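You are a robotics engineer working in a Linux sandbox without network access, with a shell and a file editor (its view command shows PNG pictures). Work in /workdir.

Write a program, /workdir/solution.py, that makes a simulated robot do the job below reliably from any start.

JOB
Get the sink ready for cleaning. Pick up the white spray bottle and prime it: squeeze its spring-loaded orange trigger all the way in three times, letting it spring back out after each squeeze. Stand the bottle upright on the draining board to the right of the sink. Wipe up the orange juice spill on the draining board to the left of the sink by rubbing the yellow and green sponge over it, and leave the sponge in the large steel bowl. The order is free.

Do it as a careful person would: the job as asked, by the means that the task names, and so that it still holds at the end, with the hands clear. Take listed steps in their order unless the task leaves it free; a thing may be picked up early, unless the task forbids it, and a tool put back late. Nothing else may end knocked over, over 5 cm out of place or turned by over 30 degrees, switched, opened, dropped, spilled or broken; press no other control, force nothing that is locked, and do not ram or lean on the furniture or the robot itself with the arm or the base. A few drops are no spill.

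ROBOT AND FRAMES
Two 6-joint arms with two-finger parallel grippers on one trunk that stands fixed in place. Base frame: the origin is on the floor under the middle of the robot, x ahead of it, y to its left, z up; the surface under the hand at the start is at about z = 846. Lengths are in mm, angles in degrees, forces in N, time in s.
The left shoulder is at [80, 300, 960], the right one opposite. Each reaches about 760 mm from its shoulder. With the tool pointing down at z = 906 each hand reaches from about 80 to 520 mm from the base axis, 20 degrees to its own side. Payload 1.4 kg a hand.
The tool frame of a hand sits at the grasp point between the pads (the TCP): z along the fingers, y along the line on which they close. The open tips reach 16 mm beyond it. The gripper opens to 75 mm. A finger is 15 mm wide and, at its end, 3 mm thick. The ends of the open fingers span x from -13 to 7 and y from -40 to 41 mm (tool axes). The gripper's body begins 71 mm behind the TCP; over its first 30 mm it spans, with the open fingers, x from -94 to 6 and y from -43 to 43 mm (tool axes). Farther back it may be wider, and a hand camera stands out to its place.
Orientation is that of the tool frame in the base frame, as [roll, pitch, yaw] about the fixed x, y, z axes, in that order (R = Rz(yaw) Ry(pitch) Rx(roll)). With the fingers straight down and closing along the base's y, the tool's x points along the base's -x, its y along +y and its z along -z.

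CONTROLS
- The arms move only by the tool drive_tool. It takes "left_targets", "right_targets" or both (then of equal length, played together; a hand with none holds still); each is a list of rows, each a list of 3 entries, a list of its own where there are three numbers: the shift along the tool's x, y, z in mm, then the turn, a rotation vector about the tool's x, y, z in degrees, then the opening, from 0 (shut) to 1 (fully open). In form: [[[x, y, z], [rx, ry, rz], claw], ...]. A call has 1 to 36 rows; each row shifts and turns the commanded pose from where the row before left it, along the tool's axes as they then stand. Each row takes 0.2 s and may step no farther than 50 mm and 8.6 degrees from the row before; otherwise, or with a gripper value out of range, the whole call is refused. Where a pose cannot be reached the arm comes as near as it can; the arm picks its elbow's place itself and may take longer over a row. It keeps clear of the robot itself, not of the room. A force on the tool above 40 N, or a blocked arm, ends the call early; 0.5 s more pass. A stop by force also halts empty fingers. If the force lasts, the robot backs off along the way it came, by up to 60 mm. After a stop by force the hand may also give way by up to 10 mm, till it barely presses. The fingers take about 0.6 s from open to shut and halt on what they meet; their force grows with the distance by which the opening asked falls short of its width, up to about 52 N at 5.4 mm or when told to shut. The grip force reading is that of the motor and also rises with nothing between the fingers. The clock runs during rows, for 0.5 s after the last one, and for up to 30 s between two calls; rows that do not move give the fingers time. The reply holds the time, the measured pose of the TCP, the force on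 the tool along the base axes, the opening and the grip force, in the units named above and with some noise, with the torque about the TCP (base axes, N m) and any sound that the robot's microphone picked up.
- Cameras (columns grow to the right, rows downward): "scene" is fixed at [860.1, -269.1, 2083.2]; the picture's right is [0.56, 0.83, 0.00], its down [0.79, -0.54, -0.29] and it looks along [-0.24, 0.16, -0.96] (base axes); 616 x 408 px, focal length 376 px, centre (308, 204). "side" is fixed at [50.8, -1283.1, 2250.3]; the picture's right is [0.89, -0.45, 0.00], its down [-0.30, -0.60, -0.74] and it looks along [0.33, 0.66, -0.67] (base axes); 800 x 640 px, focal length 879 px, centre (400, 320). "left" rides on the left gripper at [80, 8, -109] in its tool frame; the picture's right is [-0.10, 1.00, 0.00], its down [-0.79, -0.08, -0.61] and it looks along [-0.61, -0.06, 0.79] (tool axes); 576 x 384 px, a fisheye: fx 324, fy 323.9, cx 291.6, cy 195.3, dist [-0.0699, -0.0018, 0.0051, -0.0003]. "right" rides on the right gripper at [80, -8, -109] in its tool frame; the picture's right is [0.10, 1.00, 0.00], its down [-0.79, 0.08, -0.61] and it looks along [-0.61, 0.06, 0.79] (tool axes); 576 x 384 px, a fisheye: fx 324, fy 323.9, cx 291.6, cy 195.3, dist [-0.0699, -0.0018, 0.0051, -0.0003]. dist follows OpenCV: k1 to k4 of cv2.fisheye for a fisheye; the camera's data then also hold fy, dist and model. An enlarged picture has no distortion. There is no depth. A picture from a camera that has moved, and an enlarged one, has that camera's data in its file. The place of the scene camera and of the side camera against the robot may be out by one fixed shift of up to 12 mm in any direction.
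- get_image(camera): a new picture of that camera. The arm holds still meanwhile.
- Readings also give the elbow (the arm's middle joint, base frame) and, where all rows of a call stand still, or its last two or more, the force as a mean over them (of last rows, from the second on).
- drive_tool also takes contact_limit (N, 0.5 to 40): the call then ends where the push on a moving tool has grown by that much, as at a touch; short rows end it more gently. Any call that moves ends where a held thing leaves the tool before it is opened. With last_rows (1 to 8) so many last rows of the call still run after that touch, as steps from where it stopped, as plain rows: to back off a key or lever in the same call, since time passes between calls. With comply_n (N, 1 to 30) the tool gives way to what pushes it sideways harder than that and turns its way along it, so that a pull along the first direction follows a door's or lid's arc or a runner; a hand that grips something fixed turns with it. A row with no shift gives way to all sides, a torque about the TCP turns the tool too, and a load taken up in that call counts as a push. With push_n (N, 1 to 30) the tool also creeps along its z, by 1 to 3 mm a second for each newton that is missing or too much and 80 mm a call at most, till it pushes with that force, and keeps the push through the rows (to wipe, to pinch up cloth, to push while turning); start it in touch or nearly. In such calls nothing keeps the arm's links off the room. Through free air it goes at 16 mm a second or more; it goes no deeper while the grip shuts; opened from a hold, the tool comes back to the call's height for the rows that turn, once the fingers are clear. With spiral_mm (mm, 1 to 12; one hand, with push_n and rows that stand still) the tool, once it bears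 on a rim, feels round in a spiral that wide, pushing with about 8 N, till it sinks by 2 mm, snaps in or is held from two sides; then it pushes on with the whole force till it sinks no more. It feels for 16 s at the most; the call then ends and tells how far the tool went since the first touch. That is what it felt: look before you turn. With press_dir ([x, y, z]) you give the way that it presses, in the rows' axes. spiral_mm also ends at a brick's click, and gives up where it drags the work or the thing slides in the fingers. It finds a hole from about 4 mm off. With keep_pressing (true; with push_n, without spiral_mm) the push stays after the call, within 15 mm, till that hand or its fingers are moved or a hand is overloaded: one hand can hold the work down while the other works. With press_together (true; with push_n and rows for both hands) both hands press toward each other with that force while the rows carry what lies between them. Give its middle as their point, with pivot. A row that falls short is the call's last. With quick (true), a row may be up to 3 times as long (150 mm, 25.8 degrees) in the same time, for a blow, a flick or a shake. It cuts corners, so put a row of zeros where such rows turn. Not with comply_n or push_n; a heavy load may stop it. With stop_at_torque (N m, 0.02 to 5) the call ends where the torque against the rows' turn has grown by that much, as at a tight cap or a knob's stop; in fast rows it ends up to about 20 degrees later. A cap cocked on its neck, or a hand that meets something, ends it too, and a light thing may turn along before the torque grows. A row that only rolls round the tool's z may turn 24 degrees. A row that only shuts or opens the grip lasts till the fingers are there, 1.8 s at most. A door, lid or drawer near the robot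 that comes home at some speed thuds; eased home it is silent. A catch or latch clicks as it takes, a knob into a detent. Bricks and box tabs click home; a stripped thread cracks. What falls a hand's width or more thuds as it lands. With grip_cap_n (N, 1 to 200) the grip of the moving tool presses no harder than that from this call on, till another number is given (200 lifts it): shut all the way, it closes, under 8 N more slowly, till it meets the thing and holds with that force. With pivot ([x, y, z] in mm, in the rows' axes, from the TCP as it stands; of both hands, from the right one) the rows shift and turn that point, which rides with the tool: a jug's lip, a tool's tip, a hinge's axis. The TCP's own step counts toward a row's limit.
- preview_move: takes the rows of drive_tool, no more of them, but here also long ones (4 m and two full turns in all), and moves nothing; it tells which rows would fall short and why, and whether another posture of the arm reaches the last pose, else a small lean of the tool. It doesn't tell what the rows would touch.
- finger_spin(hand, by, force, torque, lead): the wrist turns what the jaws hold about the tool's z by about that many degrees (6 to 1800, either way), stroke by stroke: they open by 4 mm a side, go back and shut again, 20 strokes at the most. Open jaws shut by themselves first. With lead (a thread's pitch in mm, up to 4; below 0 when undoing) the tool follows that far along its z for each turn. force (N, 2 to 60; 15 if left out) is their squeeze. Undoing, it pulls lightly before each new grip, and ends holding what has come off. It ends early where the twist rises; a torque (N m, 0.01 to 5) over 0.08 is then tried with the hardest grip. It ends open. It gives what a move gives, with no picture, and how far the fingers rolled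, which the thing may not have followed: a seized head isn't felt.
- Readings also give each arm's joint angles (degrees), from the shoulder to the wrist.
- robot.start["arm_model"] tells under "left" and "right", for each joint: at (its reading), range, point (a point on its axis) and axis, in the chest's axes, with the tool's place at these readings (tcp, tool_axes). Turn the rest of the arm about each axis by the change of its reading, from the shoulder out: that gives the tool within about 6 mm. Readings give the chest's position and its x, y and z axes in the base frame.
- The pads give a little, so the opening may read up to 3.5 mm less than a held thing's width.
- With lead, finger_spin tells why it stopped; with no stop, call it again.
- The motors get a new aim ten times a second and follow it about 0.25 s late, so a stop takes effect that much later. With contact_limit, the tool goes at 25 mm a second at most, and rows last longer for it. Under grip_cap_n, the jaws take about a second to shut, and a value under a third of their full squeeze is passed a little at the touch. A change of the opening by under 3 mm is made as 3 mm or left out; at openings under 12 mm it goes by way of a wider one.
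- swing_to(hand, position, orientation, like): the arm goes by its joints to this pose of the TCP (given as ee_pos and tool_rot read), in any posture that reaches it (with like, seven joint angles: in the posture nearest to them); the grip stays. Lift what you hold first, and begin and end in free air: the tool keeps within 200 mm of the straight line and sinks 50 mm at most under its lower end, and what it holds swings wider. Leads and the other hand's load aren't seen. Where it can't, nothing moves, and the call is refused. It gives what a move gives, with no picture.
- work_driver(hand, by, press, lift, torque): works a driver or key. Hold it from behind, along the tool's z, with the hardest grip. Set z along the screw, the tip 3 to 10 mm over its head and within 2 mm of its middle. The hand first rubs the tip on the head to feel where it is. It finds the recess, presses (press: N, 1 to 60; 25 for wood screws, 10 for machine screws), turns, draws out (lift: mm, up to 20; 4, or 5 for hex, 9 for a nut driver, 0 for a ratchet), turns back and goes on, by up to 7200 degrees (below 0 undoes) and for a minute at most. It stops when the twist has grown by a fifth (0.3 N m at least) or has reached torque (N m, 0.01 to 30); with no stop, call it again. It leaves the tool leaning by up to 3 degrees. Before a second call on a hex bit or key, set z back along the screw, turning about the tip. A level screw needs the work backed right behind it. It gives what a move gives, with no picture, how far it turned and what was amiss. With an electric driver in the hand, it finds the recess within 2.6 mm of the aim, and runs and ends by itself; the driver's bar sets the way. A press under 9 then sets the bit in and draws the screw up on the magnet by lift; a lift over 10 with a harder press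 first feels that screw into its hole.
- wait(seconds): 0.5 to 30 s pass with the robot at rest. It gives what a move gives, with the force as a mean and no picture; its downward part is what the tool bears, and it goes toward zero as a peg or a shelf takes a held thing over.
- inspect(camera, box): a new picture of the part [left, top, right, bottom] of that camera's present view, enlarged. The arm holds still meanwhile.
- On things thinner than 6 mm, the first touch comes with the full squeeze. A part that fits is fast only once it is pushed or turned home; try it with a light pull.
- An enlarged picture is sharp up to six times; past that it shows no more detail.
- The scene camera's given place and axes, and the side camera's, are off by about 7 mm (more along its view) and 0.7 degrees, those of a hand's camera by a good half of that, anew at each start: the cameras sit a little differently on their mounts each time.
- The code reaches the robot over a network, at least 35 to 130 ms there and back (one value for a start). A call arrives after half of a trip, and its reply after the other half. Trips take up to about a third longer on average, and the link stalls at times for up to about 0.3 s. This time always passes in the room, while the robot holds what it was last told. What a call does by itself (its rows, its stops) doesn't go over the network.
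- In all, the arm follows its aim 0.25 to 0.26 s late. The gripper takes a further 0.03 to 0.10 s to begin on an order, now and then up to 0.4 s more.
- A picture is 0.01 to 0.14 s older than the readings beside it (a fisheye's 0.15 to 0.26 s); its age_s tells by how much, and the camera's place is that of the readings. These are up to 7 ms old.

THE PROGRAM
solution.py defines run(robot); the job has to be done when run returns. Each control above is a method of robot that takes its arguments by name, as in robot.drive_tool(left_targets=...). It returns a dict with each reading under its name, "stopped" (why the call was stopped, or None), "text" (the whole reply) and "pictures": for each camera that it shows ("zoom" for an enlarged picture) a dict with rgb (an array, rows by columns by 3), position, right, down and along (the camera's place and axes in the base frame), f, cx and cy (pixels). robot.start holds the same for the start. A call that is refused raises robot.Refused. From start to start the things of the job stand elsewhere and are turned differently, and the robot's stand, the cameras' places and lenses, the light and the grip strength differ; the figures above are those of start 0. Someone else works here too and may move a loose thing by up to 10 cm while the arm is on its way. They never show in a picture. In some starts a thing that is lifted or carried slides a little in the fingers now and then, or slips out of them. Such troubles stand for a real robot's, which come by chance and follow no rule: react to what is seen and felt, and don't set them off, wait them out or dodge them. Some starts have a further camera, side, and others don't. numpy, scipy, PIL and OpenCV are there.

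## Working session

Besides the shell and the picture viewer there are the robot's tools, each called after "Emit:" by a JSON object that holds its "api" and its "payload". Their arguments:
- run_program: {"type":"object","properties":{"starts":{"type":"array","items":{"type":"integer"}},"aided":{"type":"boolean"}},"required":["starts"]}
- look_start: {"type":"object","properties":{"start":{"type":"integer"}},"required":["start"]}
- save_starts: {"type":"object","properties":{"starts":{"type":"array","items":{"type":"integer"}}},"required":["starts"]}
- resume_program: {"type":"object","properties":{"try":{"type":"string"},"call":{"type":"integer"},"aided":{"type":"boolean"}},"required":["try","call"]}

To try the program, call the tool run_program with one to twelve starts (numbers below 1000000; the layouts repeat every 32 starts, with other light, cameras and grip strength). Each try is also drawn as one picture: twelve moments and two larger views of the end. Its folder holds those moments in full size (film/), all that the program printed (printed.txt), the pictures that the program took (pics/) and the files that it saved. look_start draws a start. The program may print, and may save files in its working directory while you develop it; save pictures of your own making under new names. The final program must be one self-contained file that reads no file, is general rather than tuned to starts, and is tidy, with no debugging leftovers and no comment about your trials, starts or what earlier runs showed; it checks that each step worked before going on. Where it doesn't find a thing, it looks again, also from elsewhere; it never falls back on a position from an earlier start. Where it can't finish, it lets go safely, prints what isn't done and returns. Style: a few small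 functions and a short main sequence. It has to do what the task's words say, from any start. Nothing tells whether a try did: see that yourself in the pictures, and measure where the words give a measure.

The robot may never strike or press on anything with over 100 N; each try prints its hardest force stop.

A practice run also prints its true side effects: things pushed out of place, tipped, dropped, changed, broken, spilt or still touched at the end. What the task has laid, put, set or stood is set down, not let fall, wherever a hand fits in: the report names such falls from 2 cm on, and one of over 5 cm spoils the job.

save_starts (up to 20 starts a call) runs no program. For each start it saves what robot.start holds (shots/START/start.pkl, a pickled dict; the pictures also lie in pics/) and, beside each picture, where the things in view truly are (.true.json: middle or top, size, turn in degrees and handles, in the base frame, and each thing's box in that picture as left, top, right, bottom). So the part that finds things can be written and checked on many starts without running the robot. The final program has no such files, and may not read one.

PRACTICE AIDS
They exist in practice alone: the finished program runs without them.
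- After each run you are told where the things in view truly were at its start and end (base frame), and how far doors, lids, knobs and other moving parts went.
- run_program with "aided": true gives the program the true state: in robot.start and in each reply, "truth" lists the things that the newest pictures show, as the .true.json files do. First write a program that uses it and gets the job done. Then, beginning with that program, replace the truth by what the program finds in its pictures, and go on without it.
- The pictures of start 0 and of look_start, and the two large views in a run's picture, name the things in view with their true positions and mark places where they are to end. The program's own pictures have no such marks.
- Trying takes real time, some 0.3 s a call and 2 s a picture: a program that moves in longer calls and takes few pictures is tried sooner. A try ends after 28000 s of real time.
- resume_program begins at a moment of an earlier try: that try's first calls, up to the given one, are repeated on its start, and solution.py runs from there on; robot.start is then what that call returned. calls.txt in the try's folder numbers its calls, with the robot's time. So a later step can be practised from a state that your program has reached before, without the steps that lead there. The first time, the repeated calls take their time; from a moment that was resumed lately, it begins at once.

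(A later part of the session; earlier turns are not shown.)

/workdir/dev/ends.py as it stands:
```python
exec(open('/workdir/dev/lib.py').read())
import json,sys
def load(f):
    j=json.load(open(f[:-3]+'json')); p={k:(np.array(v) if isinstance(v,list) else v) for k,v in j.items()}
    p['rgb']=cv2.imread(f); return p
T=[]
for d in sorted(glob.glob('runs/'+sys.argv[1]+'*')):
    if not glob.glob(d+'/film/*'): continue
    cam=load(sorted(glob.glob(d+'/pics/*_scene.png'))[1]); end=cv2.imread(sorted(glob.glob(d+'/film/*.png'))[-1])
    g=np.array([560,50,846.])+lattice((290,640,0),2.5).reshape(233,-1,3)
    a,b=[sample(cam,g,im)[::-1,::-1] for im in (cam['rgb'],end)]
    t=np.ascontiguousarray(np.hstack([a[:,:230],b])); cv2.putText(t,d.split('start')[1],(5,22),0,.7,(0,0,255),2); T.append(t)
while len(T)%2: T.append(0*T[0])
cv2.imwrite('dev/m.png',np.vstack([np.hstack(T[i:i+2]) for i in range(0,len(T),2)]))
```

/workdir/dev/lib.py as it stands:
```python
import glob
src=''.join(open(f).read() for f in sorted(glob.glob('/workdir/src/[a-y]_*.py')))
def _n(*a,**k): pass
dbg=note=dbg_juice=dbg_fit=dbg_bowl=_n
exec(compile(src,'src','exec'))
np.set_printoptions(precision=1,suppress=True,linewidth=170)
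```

View /workdir/dev/m.png

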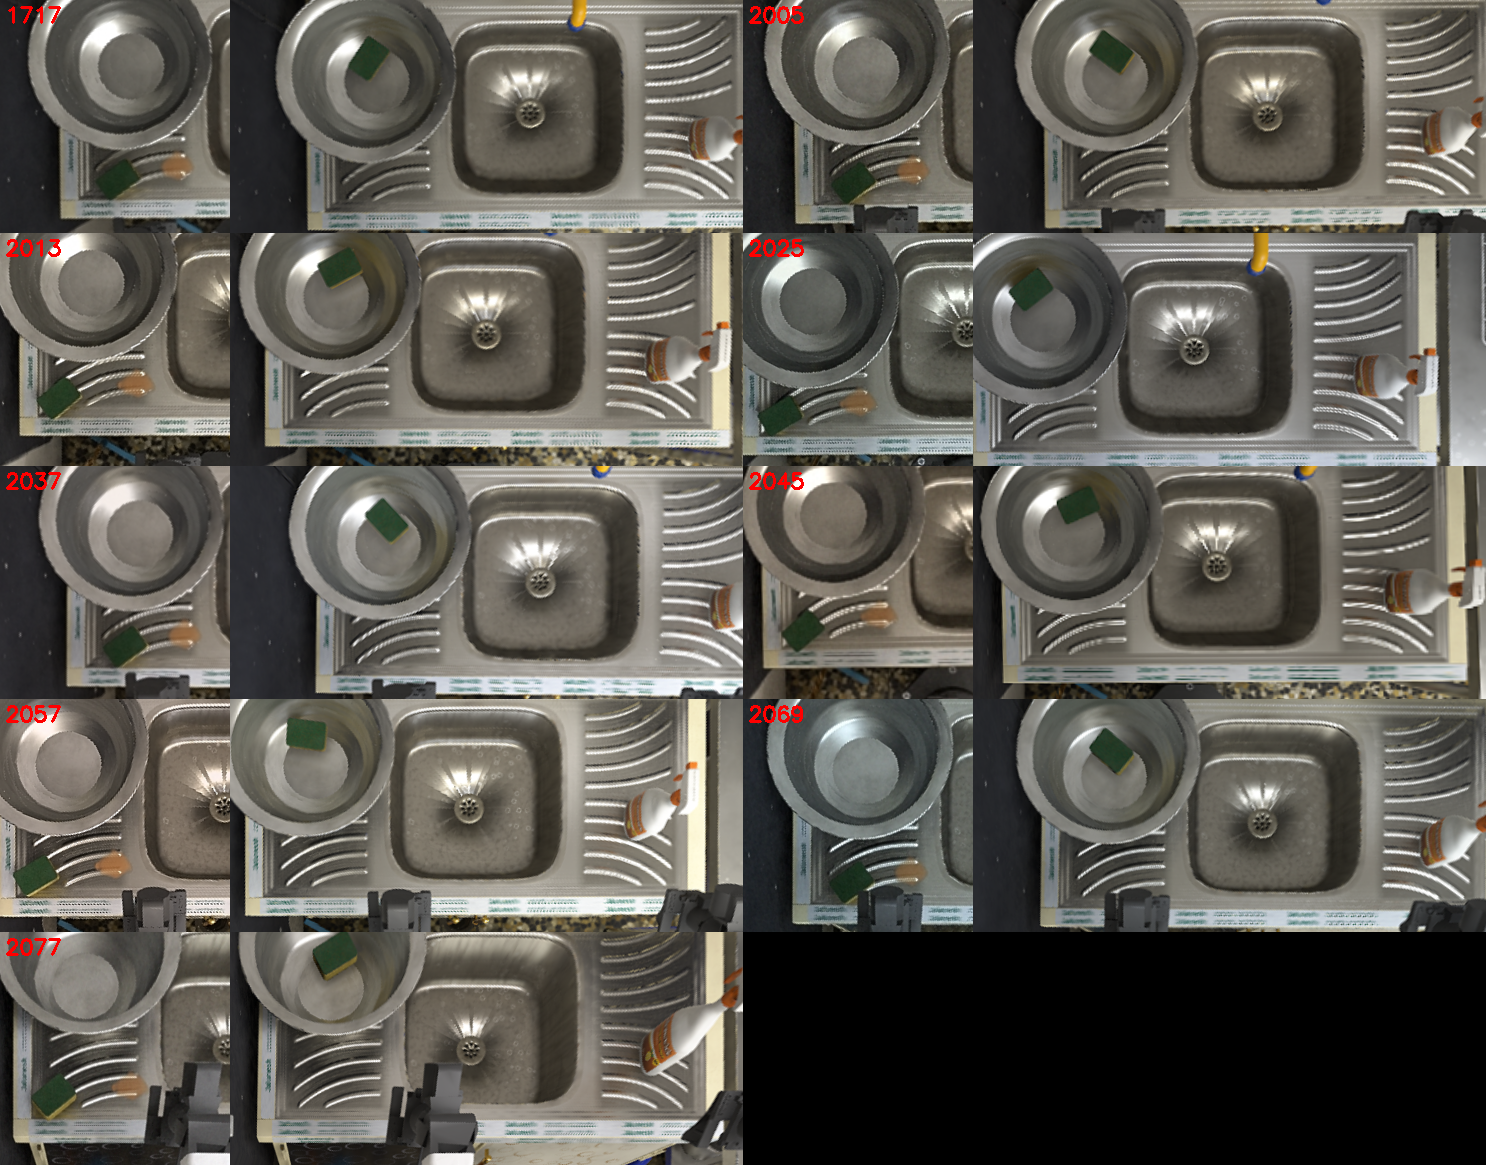

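Emit:
{"api": "run_program", "payload": {"starts": [40000,51235,62469,73703,84938,96172,107406,118640,129874,141111,152346,163580], "aided": false}}

```text
start 40000: the program ran to its end; ended at 282 s after 150 calls; force stops 0; side effects: none; picture: runs/051_start40000/film.png
truly, at the start (base frame, mm): spray bottle middle [551.0, 31.0, 832.0], turned 82.0 degrees; spray bottle trigger middle [545.0, -6.0, 922.0], turned to -0.0 degrees (shut 0.0, open 20.0); right draining board top [655.0, -385.0, 846.0], turned -90.0 degrees; sponge middle [442.0, 448.0, 864.0]; large steel bowl middle [725.0, 421.0, 919.0], turned -90.0 degrees; black cupboard door middle [371.0, 281.0, 473.0], turned to 0.0 degrees (shut 0.0, open 92.0); white cupboard door middle [371.0, -261.0, 473.0], turned to 0.0 degrees (shut 0.0, open 110.0); stop cock middle [253.0, 602.0, 1160.0], turned to 90.0 degrees (shut 0.0, open 90.0)
truly, at the end (base frame, mm): spray bottle middle [584.0, -364.0, 981.0], turned 179.0 degrees; spray bottle trigger middle [620.0, -365.0, 1072.0], turned to -0.0 degrees (shut 0.0, open 20.0); right draining board top [655.0, -385.0, 846.0], turned -90.0 degrees; sponge middle [794.0, 426.0, 874.0]; large steel bowl middle [725.0, 421.0, 919.0], turned -90.0 degrees; stop cock middle [253.0, 602.0, 1160.0], turned to 90.0 degrees (shut 0.0, open 90.0)
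truly, parts that move: spray bottle trigger turns from 0 (shut) to 20 (open) degrees: -0 at the start, -0 to 20 on the way, -0 at the end; black cupboard door turns from 0 (shut) to 92 (open) degrees: 0 at the start, 0 to 0 on the way, 0 at the end; white cupboard door turns from 0 (shut) to 110 (open) degrees: 0 at the start, 0 to 0 on the way, 0 at the end; stop cock turns from 0 (shut) to 90 (open) degrees: 90 at the start, 90 to 90 on the way, 90 at the end; tap lever turns from 0 (shut) to 90 (open) degrees: 0 at the start, 0 to 0 on the way, 0 at the end; socket switch turns from -9 (shut) to 9 (open) degrees: -9 at the start, -9 to -9 on the way, -9 at the end

start 51235: the program ran to its end; ended at 218 s after 119 calls; force stops 0; side effects: none; picture: runs/051_start51235/film.png
truly, at the start (base frame, mm): spray bottle middle [501.0, 66.0, 832.0], turned 177.0 degrees; spray bottle trigger middle [538.0, 64.0, 922.0], turned to -0.0 degrees (shut 0.0, open 20.0); right draining board top [605.0, -385.0, 846.0], turned -90.0 degrees; sponge middle [413.0, 464.0, 863.0]; large steel bowl middle [675.0, 421.0, 919.0], turned -90.0 degrees; black cupboard door middle [321.0, 281.0, 473.0], turned to 0.0 degrees (shut 0.0, open 92.0); white cupboard door middle [321.0, -261.0, 473.0], turned to 0.0 degrees (shut 0.0, open 110.0)
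truly, at the end (base frame, mm): spray bottle middle [532.0, -377.0, 981.0], turned -179.0 degrees; spray bottle trigger middle [569.0, -377.0, 1072.0], turned to -0.0 degrees (shut 0.0, open 20.0); right draining board top [605.0, -385.0, 846.0], turned -90.0 degrees; sponge middle [729.0, 447.0, 873.0]; large steel bowl middle [675.0, 421.0, 919.0], turned -90.0 degrees
truly, parts that move: spray bottle trigger turns from 0 (shut) to 20 (open) degrees: -0 at the start, -0 to 20 on the way, -0 at the end; black cupboard door turns from 0 (shut) to 92 (open) degrees: 0 at the start, 0 to 0 on the way, 0 at the end; white cupboard door turns from 0 (shut) to 110 (open) degrees: 0 at the start, 0 to 0 on the way, 0 at the end; stop cock turns from 0 (shut) to 90 (open) degrees: 90 at the start, 90 to 90 on the way, 90 at the end; tap lever turns from 0 (shut) to 90 (open) degrees: 0 at the start, 0 to 0 on the way, 0 at the end

start 62469: the program ran to its end; ended at 364 s after 185 calls; force stops 0; side effects: none; picture: runs/051_start62469/film.png
truly, at the start (base frame, mm): spray bottle middle [696.0, 38.0, 832.0], turned 55.0 degrees; spray bottle trigger middle [674.0, 8.0, 922.0], turned to -0.0 degrees (shut 0.0, open 20.0); right draining board top [655.0, -335.0, 846.0], turned -90.0 degrees; sponge middle [446.0, 470.0, 863.0]; large steel bowl middle [725.0, 471.0, 919.0], turned -90.0 degrees; black cupboard door middle [371.0, 331.0, 473.0], turned to 0.0 degrees (shut 0.0, open 92.0); white cupboard door middle [371.0, -211.0, 473.0], turned to 0.0 degrees (shut 0.0, open 110.0)
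truly, at the end (base frame, mm): spray bottle middle [577.0, -321.0, 981.0], turned 178.0 degrees; spray bottle trigger middle [614.0, -322.0, 1072.0], turned to -0.0 degrees (shut 0.0, open 20.0); right draining board top [655.0, -335.0, 846.0], turned -90.0 degrees; sponge middle [784.0, 442.0, 875.0]; large steel bowl middle [725.0, 471.0, 919.0], turned -90.0 degrees; stop cock middle [253.0, 652.0, 1160.0], turned to 90.0 degrees (shut 0.0, open 90.0)
truly, parts that move: spray bottle trigger turns from 0 (shut) to 20 (open) degrees: -0 at the start, -0 to 20 on the way, -0 at the end; black cupboard door turns from 0 (shut) to 92 (open) degrees: 0 at the start, 0 to 0 on the way, 0 at the end; white cupboard door turns from 0 (shut) to 110 (open) degrees: 0 at the start, 0 to 0 on the way, 0 at the end; stop cock turns from 0 (shut) to 90 (open) degrees: 90 at the start, 90 to 90 on the way, 90 at the end; tap lever turns from 0 (shut) to 90 (open) degrees: 0 at the start, 0 to 0 on the way, 0 at the end; socket switch turns from -9 (shut) to 9 (open) degrees: -9 at the start, -9 to -9 on the way, -9 at the end

start 73703: the program ran to its end; ended at 302 s after 162 calls; force stops 0; side effects: none; picture: runs/051_start73703/film.png
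truly, at the start (base frame, mm): spray bottle middle [639.0, 94.0, 832.0], turned -21.0 degrees; spray bottle trigger middle [604.0, 107.0, 922.0], turned to -0.0 degrees (shut 0.0, open 20.0); right draining board top [605.0, -335.0, 846.0], turned -90.0 degrees; sponge middle [397.0, 567.0, 864.0]; large steel bowl middle [675.0, 471.0, 919.0], turned -90.0 degrees; black cupboard door middle [321.0, 331.0, 473.0], turned to 0.0 degrees (shut 0.0, open 92.0); white cupboard door middle [321.0, -211.0, 473.0], turned to 0.0 degrees (shut 0.0, open 110.0)
truly, at the end (base frame, mm): spray bottle middle [530.0, -309.0, 981.0], turned 179.0 degrees; spray bottle trigger middle [567.0, -310.0, 1072.0], turned to -0.0 degrees (shut 0.0, open 20.0); right draining board top [605.0, -335.0, 846.0], turned -90.0 degrees; sponge middle [734.0, 479.0, 872.0]; large steel bowl middle [675.0, 471.0, 919.0], turned -90.0 degrees; stop cock middle [203.0, 652.0, 1160.0], turned to 90.0 degrees (shut 0.0, open 90.0)
truly, parts that move: spray bottle trigger turns from 0 (shut) to 20 (open) degrees: -0 at the start, -0 to 20 on the way, -0 at the end; black cupboard door turns from 0 (shut) to 92 (open) degrees: 0 at the start, 0 to 0 on the way, 0 at the end; white cupboard door turns from 0 (shut) to 110 (open) degrees: 0 at the start, 0 to 0 on the way, 0 at the end; stop cock turns from 0 (shut) to 90 (open) degrees: 90 at the start, 90 to 90 on the way, 90 at the end; tap lever turns from 0 (shut) to 90 (open) degrees: 0 at the start, 0 to 0 on the way, 0 at the end

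start 84938: the program ran to its end; ended at 219 s after 118 calls; force stops 0; side effects: none; picture: runs/051_start84938/film.png
truly, at the start (base frame, mm): spray bottle middle [583.0, -5.0, 832.0], turned -139.0 degrees; spray bottle trigger middle [611.0, 18.0, 922.0], turned to -0.0 degrees (shut 0.0, open 20.0); right draining board top [605.0, -385.0, 846.0], turned -90.0 degrees; sponge middle [398.0, 461.0, 863.0]; large steel bowl middle [675.0, 421.0, 919.0], turned -90.0 degrees; white cupboard door middle [321.0, -261.0, 473.0], turned to 0.0 degrees (shut 0.0, open 110.0)
truly, at the end (base frame, mm): spray bottle middle [534.0, -378.0, 981.0], turned -178.0 degrees; spray bottle trigger middle [571.0, -376.0, 1072.0], turned to -0.0 degrees (shut 0.0, open 20.0); right draining board top [605.0, -385.0, 846.0], turned -90.0 degrees; sponge middle [736.0, 417.0, 872.0]; large steel bowl middle [675.0, 421.0, 919.0], turned -90.0 degrees; stop cock middle [203.0, 602.0, 1160.0], turned to 90.0 degrees (shut 0.0, open 90.0)
truly, parts that move: spray bottle trigger turns from 0 (shut) to 20 (open) degrees: -0 at the start, -0 to 20 on the way, -0 at the end; white cupboard door turns from 0 (shut) to 110 (open) degrees: 0 at the start, 0 to 0 on the way, 0 at the end; stop cock turns from 0 (shut) to 90 (open) degrees: 90 at the start, 90 to 90 on the way, 90 at the end; tap lever turns from 0 (shut) to 90 (open) degrees: 0 at the start, 0 to 0 on the way, 0 at the end; black cupboard door turns from 0 (shut) to 92 (open) degrees: 0 at the start, 0 to 0 on the way, 0 at the end

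start 96172: the program ran to its end; ended at 221 s after 119 calls; force stops 0; side effects: none; picture: runs/051_start96172/film.png
truly, at the start (base frame, mm): spray bottle middle [569.0, 69.0, 832.0], turned -109.0 degrees; spray bottle trigger middle [581.0, 104.0, 922.0], turned to -0.0 degrees (shut 0.0, open 20.0); right draining board top [655.0, -335.0, 846.0], turned -90.0 degrees; sponge middle [453.0, 561.0, 863.0]; large steel bowl middle [725.0, 471.0, 919.0], turned -90.0 degrees; black cupboard door middle [371.0, 331.0, 473.0], turned to 0.0 degrees (shut 0.0, open 92.0); white cupboard door middle [371.0, -211.0, 473.0], turned to 0.0 degrees (shut 0.0, open 110.0)
truly, at the end (base frame, mm): spray bottle middle [567.0, -331.0, 981.0], turned 180.0 degrees; spray bottle trigger middle [604.0, -331.0, 1072.0], turned to -0.0 degrees (shut 0.0, open 20.0); right draining board top [655.0, -335.0, 846.0], turned -90.0 degrees; sponge middle [791.0, 427.0, 881.0]; large steel bowl middle [725.0, 471.0, 919.0], turned -90.0 degrees
truly, parts that move: spray bottle trigger turns from 0 (shut) to 20 (open) degrees: -0 at the start, -0 to 20 on the way, -0 at the end; black cupboard door turns from 0 (shut) to 92 (open) degrees: 0 at the start, 0 to 0 on the way, 0 at the end; white cupboard door turns from 0 (shut) to 110 (open) degrees: 0 at the start, 0 to 0 on the way, 0 at the end; stop cock turns from 0 (shut) to 90 (open) degrees: 90 at the start, 90 to 90 on the way, 90 at the end; tap lever turns from 0 (shut) to 90 (open) degrees: 0 at the start, 0 to 0 on the way, 0 at the end; socket switch turns from -9 (shut) to 9 (open) degrees: -9 at the start, -9 to -9 on the way, -9 at the end

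start 107406: the program ran to its end; ended at 280 s after 149 calls; force stops 0; side effects: none; picture: runs/051_start107406/film.png
truly, at the start (base frame, mm): spray bottle middle [555.0, -3.0, 832.0], turned 26.0 degrees; spray bottle trigger middle [522.0, -19.0, 922.0], turned to -0.0 degrees (shut 0.0, open 20.0); right draining board top [605.0, -335.0, 846.0], turned -90.0 degrees; sponge middle [400.0, 509.0, 863.0]; large steel bowl middle [675.0, 471.0, 919.0], turned -90.0 degrees; black cupboard door middle [321.0, 331.0, 473.0], turned to 0.0 degrees (shut 0.0, open 92.0); white cupboard door middle [321.0, -211.0, 473.0], turned to 0.0 degrees (shut 0.0, open 110.0)
truly, at the end (base frame, mm): spray bottle middle [518.0, -311.0, 981.0], turned 179.0 degrees; spray bottle trigger middle [555.0, -311.0, 1072.0], turned to -0.0 degrees (shut 0.0, open 20.0); right draining board top [605.0, -335.0, 846.0], turned -90.0 degrees; sponge middle [718.0, 433.0, 872.0]; large steel bowl middle [675.0, 471.0, 919.0], turned -90.0 degrees; stop cock middle [203.0, 652.0, 1160.0], turned to 90.0 degrees (shut 0.0, open 90.0)
truly, parts that move: spray bottle trigger turns from 0 (shut) to 20 (open) degrees: -0 at the start, -0 to 20 on the way, -0 at the end; black cupboard door turns from 0 (shut) to 92 (open) degrees: 0 at the start, 0 to 0 on the way, 0 at the end; white cupboard door turns from 0 (shut) to 110 (open) degrees: 0 at the start, 0 to 0 on the way, 0 at the end; stop cock turns from 0 (shut) to 90 (open) degrees: 90 at the start, 90 to 90 on the way, 90 at the end; tap lever turns from 0 (shut) to 90 (open) degrees: 0 at the start, 0 to 0 on the way, 0 at the end

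start 118640: the program ran to its end; ended at 283 s after 148 calls; force stops 0; side effects: none; picture: runs/051_start118640/film.png
truly, at the start (base frame, mm): spray bottle middle [602.0, 108.0, 832.0], turned -6.0 degrees; spray bottle trigger middle [565.0, 112.0, 922.0], turned to -0.0 degrees (shut 0.0, open 20.0); right draining board top [605.0, -285.0, 846.0], turned -90.0 degrees; sponge middle [398.0, 599.0, 863.0]; large steel bowl middle [675.0, 521.0, 919.0], turned -90.0 degrees; black cupboard door middle [321.0, 381.0, 473.0], turned to 0.0 degrees (shut 0.0, open 92.0); white cupboard door middle [321.0, -161.0, 473.0], turned to 0.0 degrees (shut 0.0, open 110.0)
truly, at the end (base frame, mm): spray bottle middle [515.0, -271.0, 981.0], turned -179.0 degrees; spray bottle trigger middle [552.0, -271.0, 1072.0], turned to -0.0 degrees (shut 0.0, open 20.0); right draining board top [605.0, -285.0, 846.0], turned -90.0 degrees; sponge middle [739.0, 540.0, 874.0]; large steel bowl middle [675.0, 521.0, 919.0], turned -90.0 degrees
truly, parts that move: spray bottle trigger turns from 0 (shut) to 20 (open) degrees: -0 at the start, -0 to 20 on the way, -0 at the end; black cupboard door turns from 0 (shut) to 92 (open) degrees: 0 at the start, 0 to 0 on the way, 0 at the end; white cupboard door turns from 0 (shut) to 110 (open) degrees: 0 at the start, 0 to 0 on the way, 0 at the end; stop cock turns from 0 (shut) to 90 (open) degrees: 90 at the start, 90 to 90 on the way, 90 at the end; tap lever turns from 0 (shut) to 90 (open) degrees: 0 at the start, 0 to 0 on the way, 0 at the end; socket switch turns from -9 (shut) to 9 (open) degrees: -9 at the start, -9 to -9 on the way, -9 at the end

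start 129874: the program ran to its end; ended at 278 s after 152 calls; force stops 0; side effects: none; picture: runs/051_start129874/film.png
truly, at the start (base frame, mm): spray bottle middle [536.0, -34.0, 832.0], turned 6.0 degrees; spray bottle trigger middle [499.0, -38.0, 922.0], turned to -0.0 degrees (shut 0.0, open 20.0); right draining board top [605.0, -335.0, 846.0], turned -90.0 degrees; sponge middle [406.0, 461.0, 862.0]; large steel bowl middle [675.0, 471.0, 919.0], turned -90.0 degrees
truly, at the end (base frame, mm): spray bottle middle [530.0, -308.0, 981.0], turned -180.0 degrees; spray bottle trigger middle [567.0, -308.0, 1072.0], turned to -0.0 degrees (shut 0.0, open 20.0); right draining board top [605.0, -335.0, 846.0], turned -90.0 degrees; sponge middle [719.0, 435.0, 872.0]; large steel bowl middle [675.0, 471.0, 919.0], turned -90.0 degrees; stop cock middle [203.0, 652.0, 1160.0], turned to 90.0 degrees (shut 0.0, open 90.0)
truly, parts that move: spray bottle trigger turns from 0 (shut) to 20 (open) degrees: -0 at the start, -0 to 20 on the way, -0 at the end; stop cock turns from 0 (shut) to 90 (open) degrees: 90 at the start, 90 to 90 on the way, 90 at the end; white cupboard door turns from 0 (shut) to 110 (open) degrees: 0 at the start, 0 to 0 on the way, 0 at the end; tap lever turns from 0 (shut) to 90 (open) degrees: 0 at the start, 0 to 0 on the way, 0 at the end; black cupboard door turns from 0 (shut) to 92 (open) degrees: 0 at the start, 0 to 0 on the way, 0 at the end

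start 141111: the program ran to its end; ended at 208 s after 118 calls; force stops 0; side effects: none; picture: runs/051_start141111/film.png
truly, at the start (base frame, mm): spray bottle middle [564.0, 7.0, 832.0], turned -120.0 degrees; spray bottle trigger middle [582.0, 39.0, 922.0], turned to -0.0 degrees (shut 0.0, open 20.0); right draining board top [605.0, -335.0, 846.0], turned -90.0 degrees; sponge middle [400.0, 509.0, 863.0]; large steel bowl middle [675.0, 471.0, 919.0], turned -90.0 degrees; black cupboard door middle [321.0, 331.0, 473.0], turned to 0.0 degrees (shut 0.0, open 92.0); white cupboard door middle [321.0, -211.0, 473.0], turned to 0.0 degrees (shut 0.0, open 110.0)
truly, at the end (base frame, mm): spray bottle middle [519.0, -327.0, 981.0], turned 179.0 degrees; spray bottle trigger middle [556.0, -328.0, 1072.0], turned to -0.0 degrees (shut 0.0, open 20.0); right draining board top [605.0, -335.0, 846.0], turned -90.0 degrees; sponge middle [717.0, 443.0, 870.0]; large steel bowl middle [675.0, 471.0, 919.0], turned -90.0 degrees; stop cock middle [203.0, 652.0, 1160.0], turned to 90.0 degrees (shut 0.0, open 90.0)
truly, parts that move: spray bottle trigger turns from 0 (shut) to 20 (open) degrees: -0 at the start, -0 to 20 on the way, -0 at the end; black cupboard door turns from 0 (shut) to 92 (open) degrees: 0 at the start, 0 to 0 on the way, 0 at the end; white cupboard door turns from 0 (shut) to 110 (open) degrees: 0 at the start, 0 to 0 on the way, 0 at the end; stop cock turns from 0 (shut) to 90 (open) degrees: 90 at the start, 90 to 90 on the way, 90 at the end; tap lever turns from 0 (shut) to 90 (open) degrees: 0 at the start, 0 to 0 on the way, 0 at the end

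start 152346: the program ran to its end; ended at 291 s after 149 calls; force stops 0; side effects: none; picture: runs/051_start152346/film.png
truly, at the start (base frame, mm): spray bottle middle [618.0, -67.0, 832.0], turned 101.0 degrees; spray bottle trigger middle [626.0, -103.0, 922.0], turned to -0.0 degrees (shut 0.0, open 20.0); right draining board top [605.0, -335.0, 846.0], turned -90.0 degrees; sponge middle [409.0, 555.0, 864.0]; large steel bowl middle [675.0, 471.0, 919.0], turned -90.0 degrees; black cupboard door middle [321.0, 331.0, 473.0], turned to 0.0 degrees (shut 0.0, open 92.0); white cupboard door middle [321.0, -211.0, 473.0], turned to 0.0 degrees (shut 0.0, open 110.0)
truly, at the end (base frame, mm): spray bottle middle [523.0, -347.0, 981.0], turned -180.0 degrees; spray bottle trigger middle [560.0, -347.0, 1072.0], turned to -0.0 degrees (shut 0.0, open 20.0); right draining board top [605.0, -335.0, 846.0], turned -90.0 degrees; sponge middle [732.0, 468.0, 872.0]; large steel bowl middle [675.0, 471.0, 919.0], turned -90.0 degrees; stop cock middle [203.0, 652.0, 1160.0], turned to 90.0 degrees (shut 0.0, open 90.0)
truly, parts that move: spray bottle trigger turns from 0 (shut) to 20 (open) degrees: -0 at the start, -0 to 20 on the way, -0 at the end; black cupboard door turns from 0 (shut) to 92 (open) degrees: 0 at the start, 0 to 0 on the way, 0 at the end; white cupboard door turns from 0 (shut) to 110 (open) degrees: 0 at the start, 0 to 0 on the way, 0 at the end; stop cock turns from 0 (shut) to 90 (open) degrees: 90 at the start, 90 to 90 on the way, 90 at the end; tap lever turns from 0 (shut) to 90 (open) degrees: 0 at the start, 0 to 0 on the way, 0 at the end

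start 163580: the program ran to its end; ended at 221 s after 120 calls; force stops 0; side effects: none; picture: runs/051_start163580/film.png
truly, at the start (base frame, mm): spray bottle middle [514.0, 108.0, 832.0], turned -122.0 degrees; spray bottle trigger middle [534.0, 139.0, 922.0], turned to -0.0 degrees (shut 0.0, open 20.0); right draining board top [605.0, -335.0, 846.0], turned -90.0 degrees; sponge middle [398.0, 551.0, 863.0]; large steel bowl middle [675.0, 471.0, 919.0], turned -90.0 degrees; white cupboard door middle [321.0, -211.0, 473.0], turned to 0.0 degrees (shut 0.0, open 110.0)
truly, at the end (base frame, mm): spray bottle middle [537.0, -337.0, 981.0], turned -179.0 degrees; spray bottle trigger middle [574.0, -337.0, 1072.0], turned to -0.0 degrees (shut 0.0, open 20.0); right draining board top [605.0, -335.0, 846.0], turned -90.0 degrees; sponge middle [729.0, 478.0, 870.0]; large steel bowl middle [675.0, 471.0, 919.0], turned -90.0 degrees; stop cock middle [203.0, 652.0, 1160.0], turned to 90.0 degrees (shut 0.0, open 90.0)
truly, parts that move: spray bottle trigger turns from 0 (shut) to 20 (open) degrees: -0 at the start, -0 to 20 on the way, -0 at the end; white cupboard door turns from 0 (shut) to 110 (open) degrees: 0 at the start, 0 to 0 on the way, 0 at the end; stop cock turns from 0 (shut) to 90 (open) degrees: 90 at the start, 90 to 90 on the way, 90 at the end; tap lever turns from 0 (shut) to 90 (open) degrees: 0 at the start, 0 to 0 on the way, 0 at the end; black cupboard door turns from 0 (shut) to 92 (open) degrees: 0 at the start, 0 to 0 on the way, 0 at the end
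```

```bash
cd /workdir && for d in runs/051_*; do echo "== $d: $(cat $d/printed.txt | tr '\n' '|')"; done; python3 dev/ends.py 051; cmp solution.py dev/final_050.py && cmp solution.py runs/051_start40000/solution.py && echo same
```

```text
== runs/051_start107406: 
== runs/051_start118640: 
== runs/051_start129874: 
== runs/051_start141111: 
== runs/051_start152346: 
== runs/051_start163580: 
== runs/051_start40000: 
== runs/051_start51235: 
== runs/051_start62469: 
== runs/051_start73703: 
== runs/051_start84938: 
== runs/051_start96172: 
same
```

View /workdir/dev/m.png

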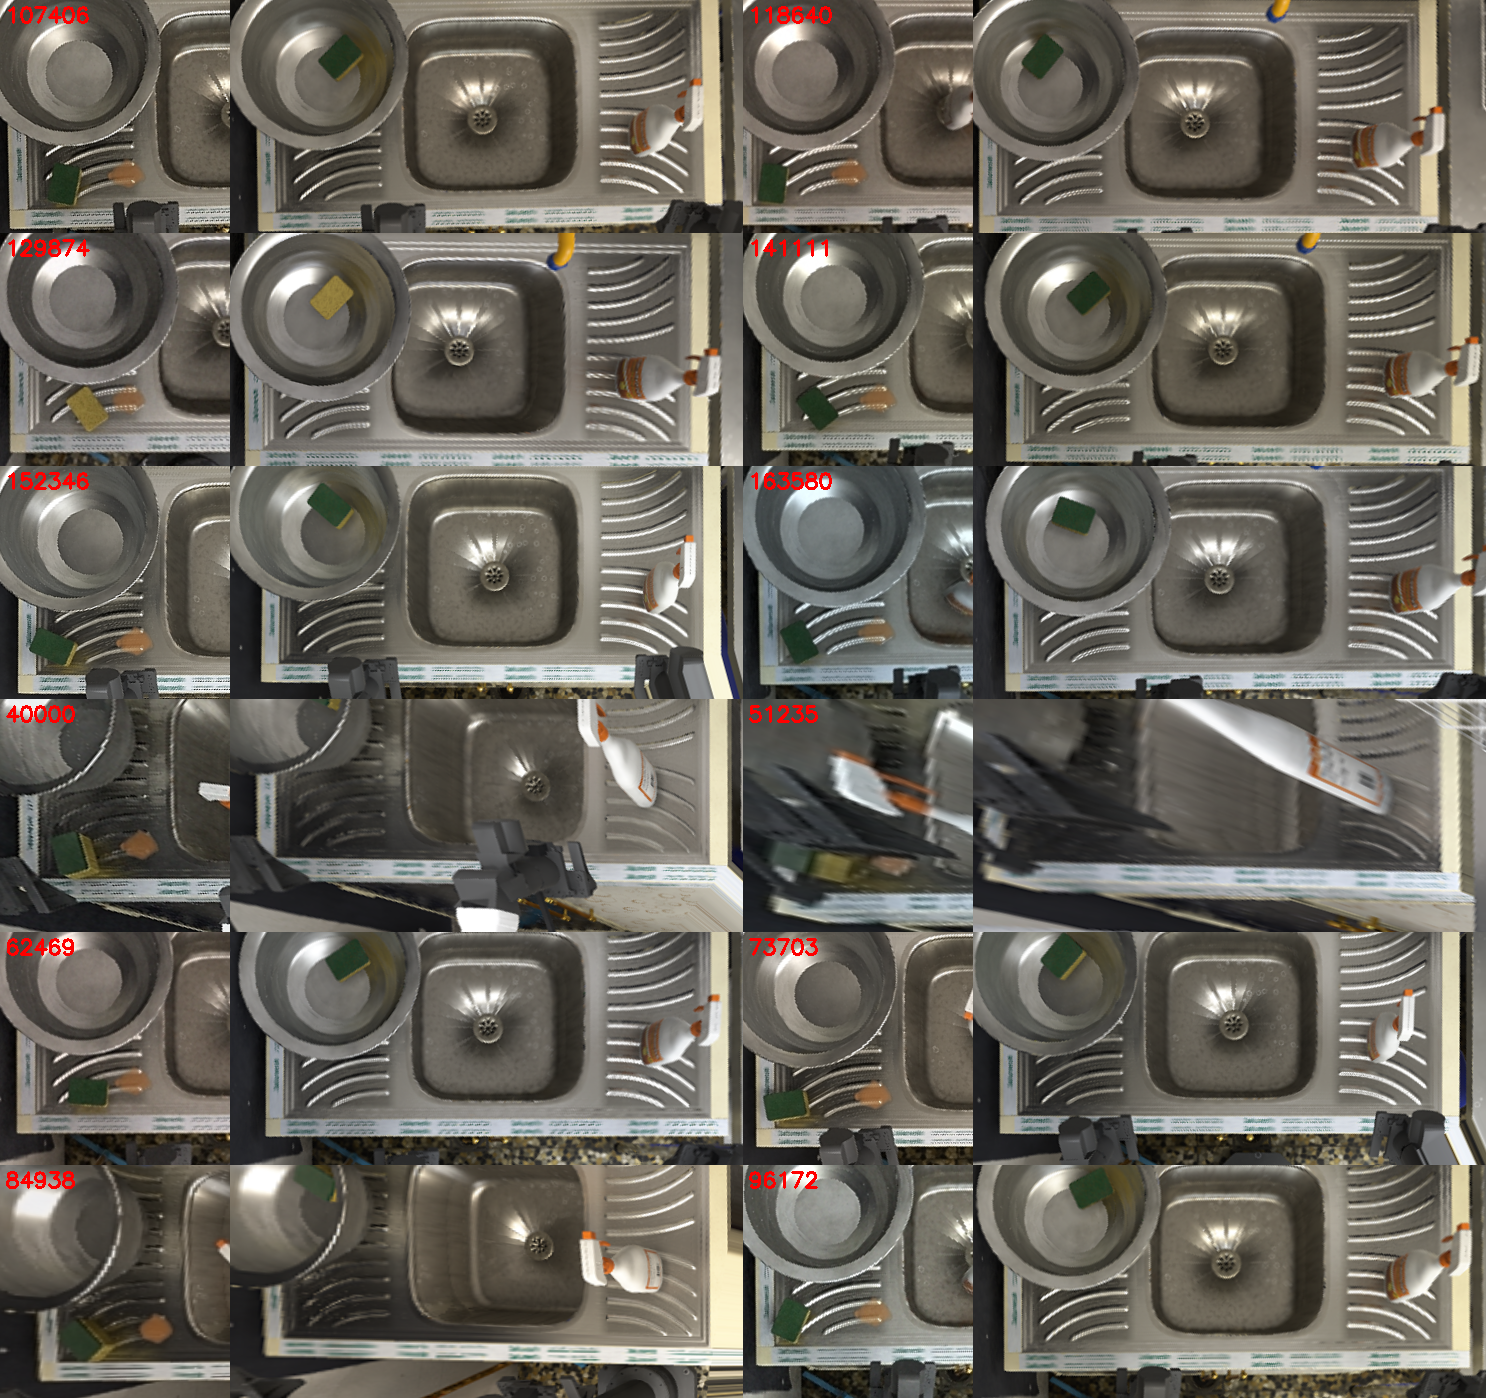

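```bash
cd /workdir && python3 - <<'E'
import cv2,glob,numpy as np
fs=sorted(glob.glob('runs/051_start51235/pics/*_left.png'))[-6:]
T=[]
for f in fs:
    t=cv2.imread(f); cv2.putText(t,f.split('/')[-1],(5,22),0,.7,(0,0,255),2); T.append(t)
cv2.imwrite('dev/m.png',np.vstack([np.hstack(T[:3]),np.hstack(T[3:])]))
E
```

```text
(no output)
```

View /workdir/dev/m.png

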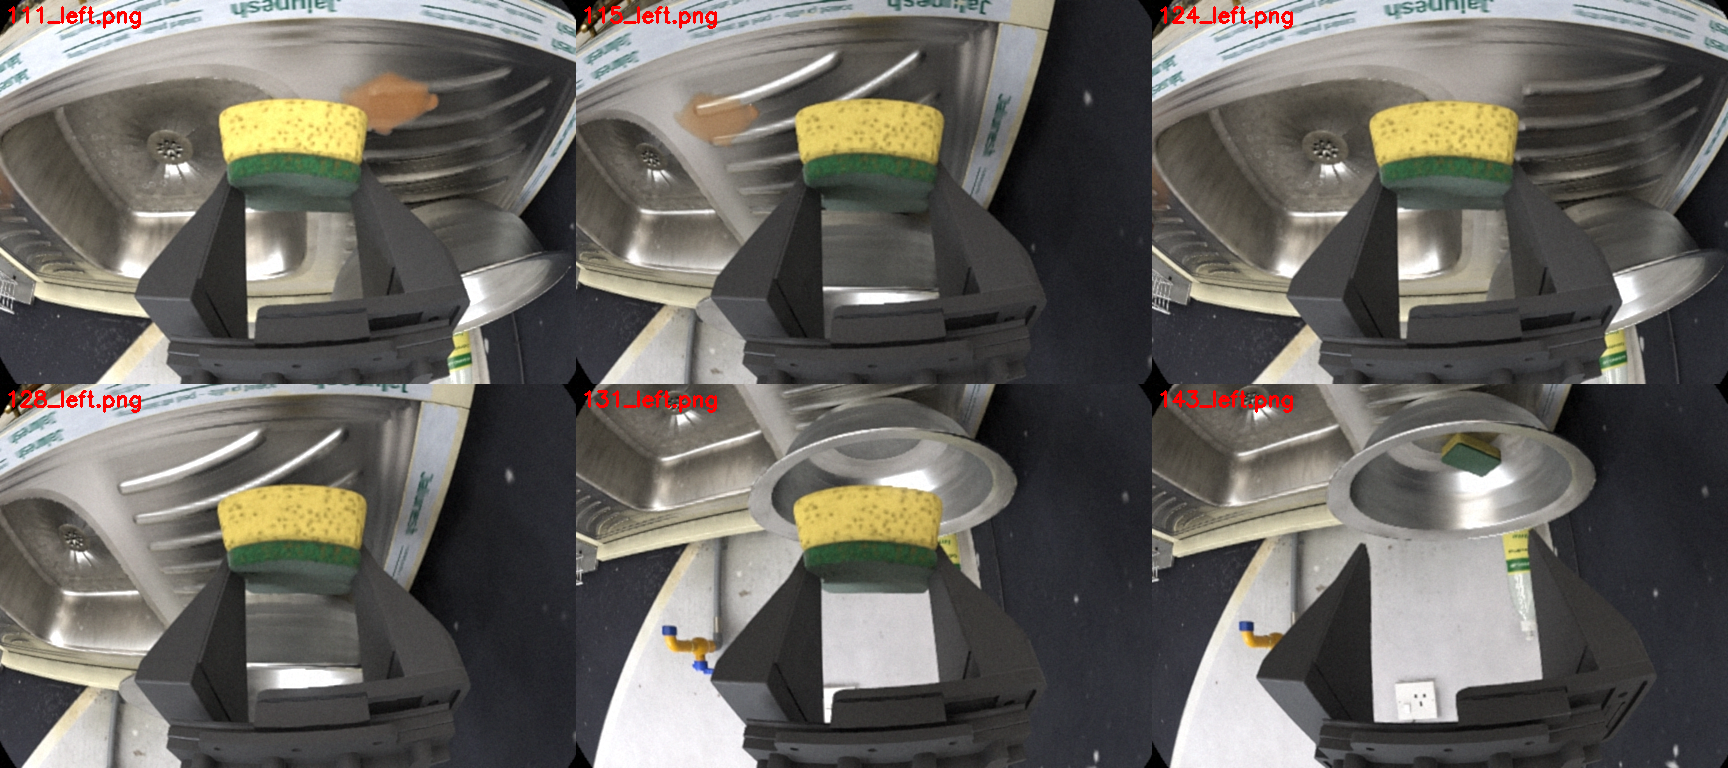

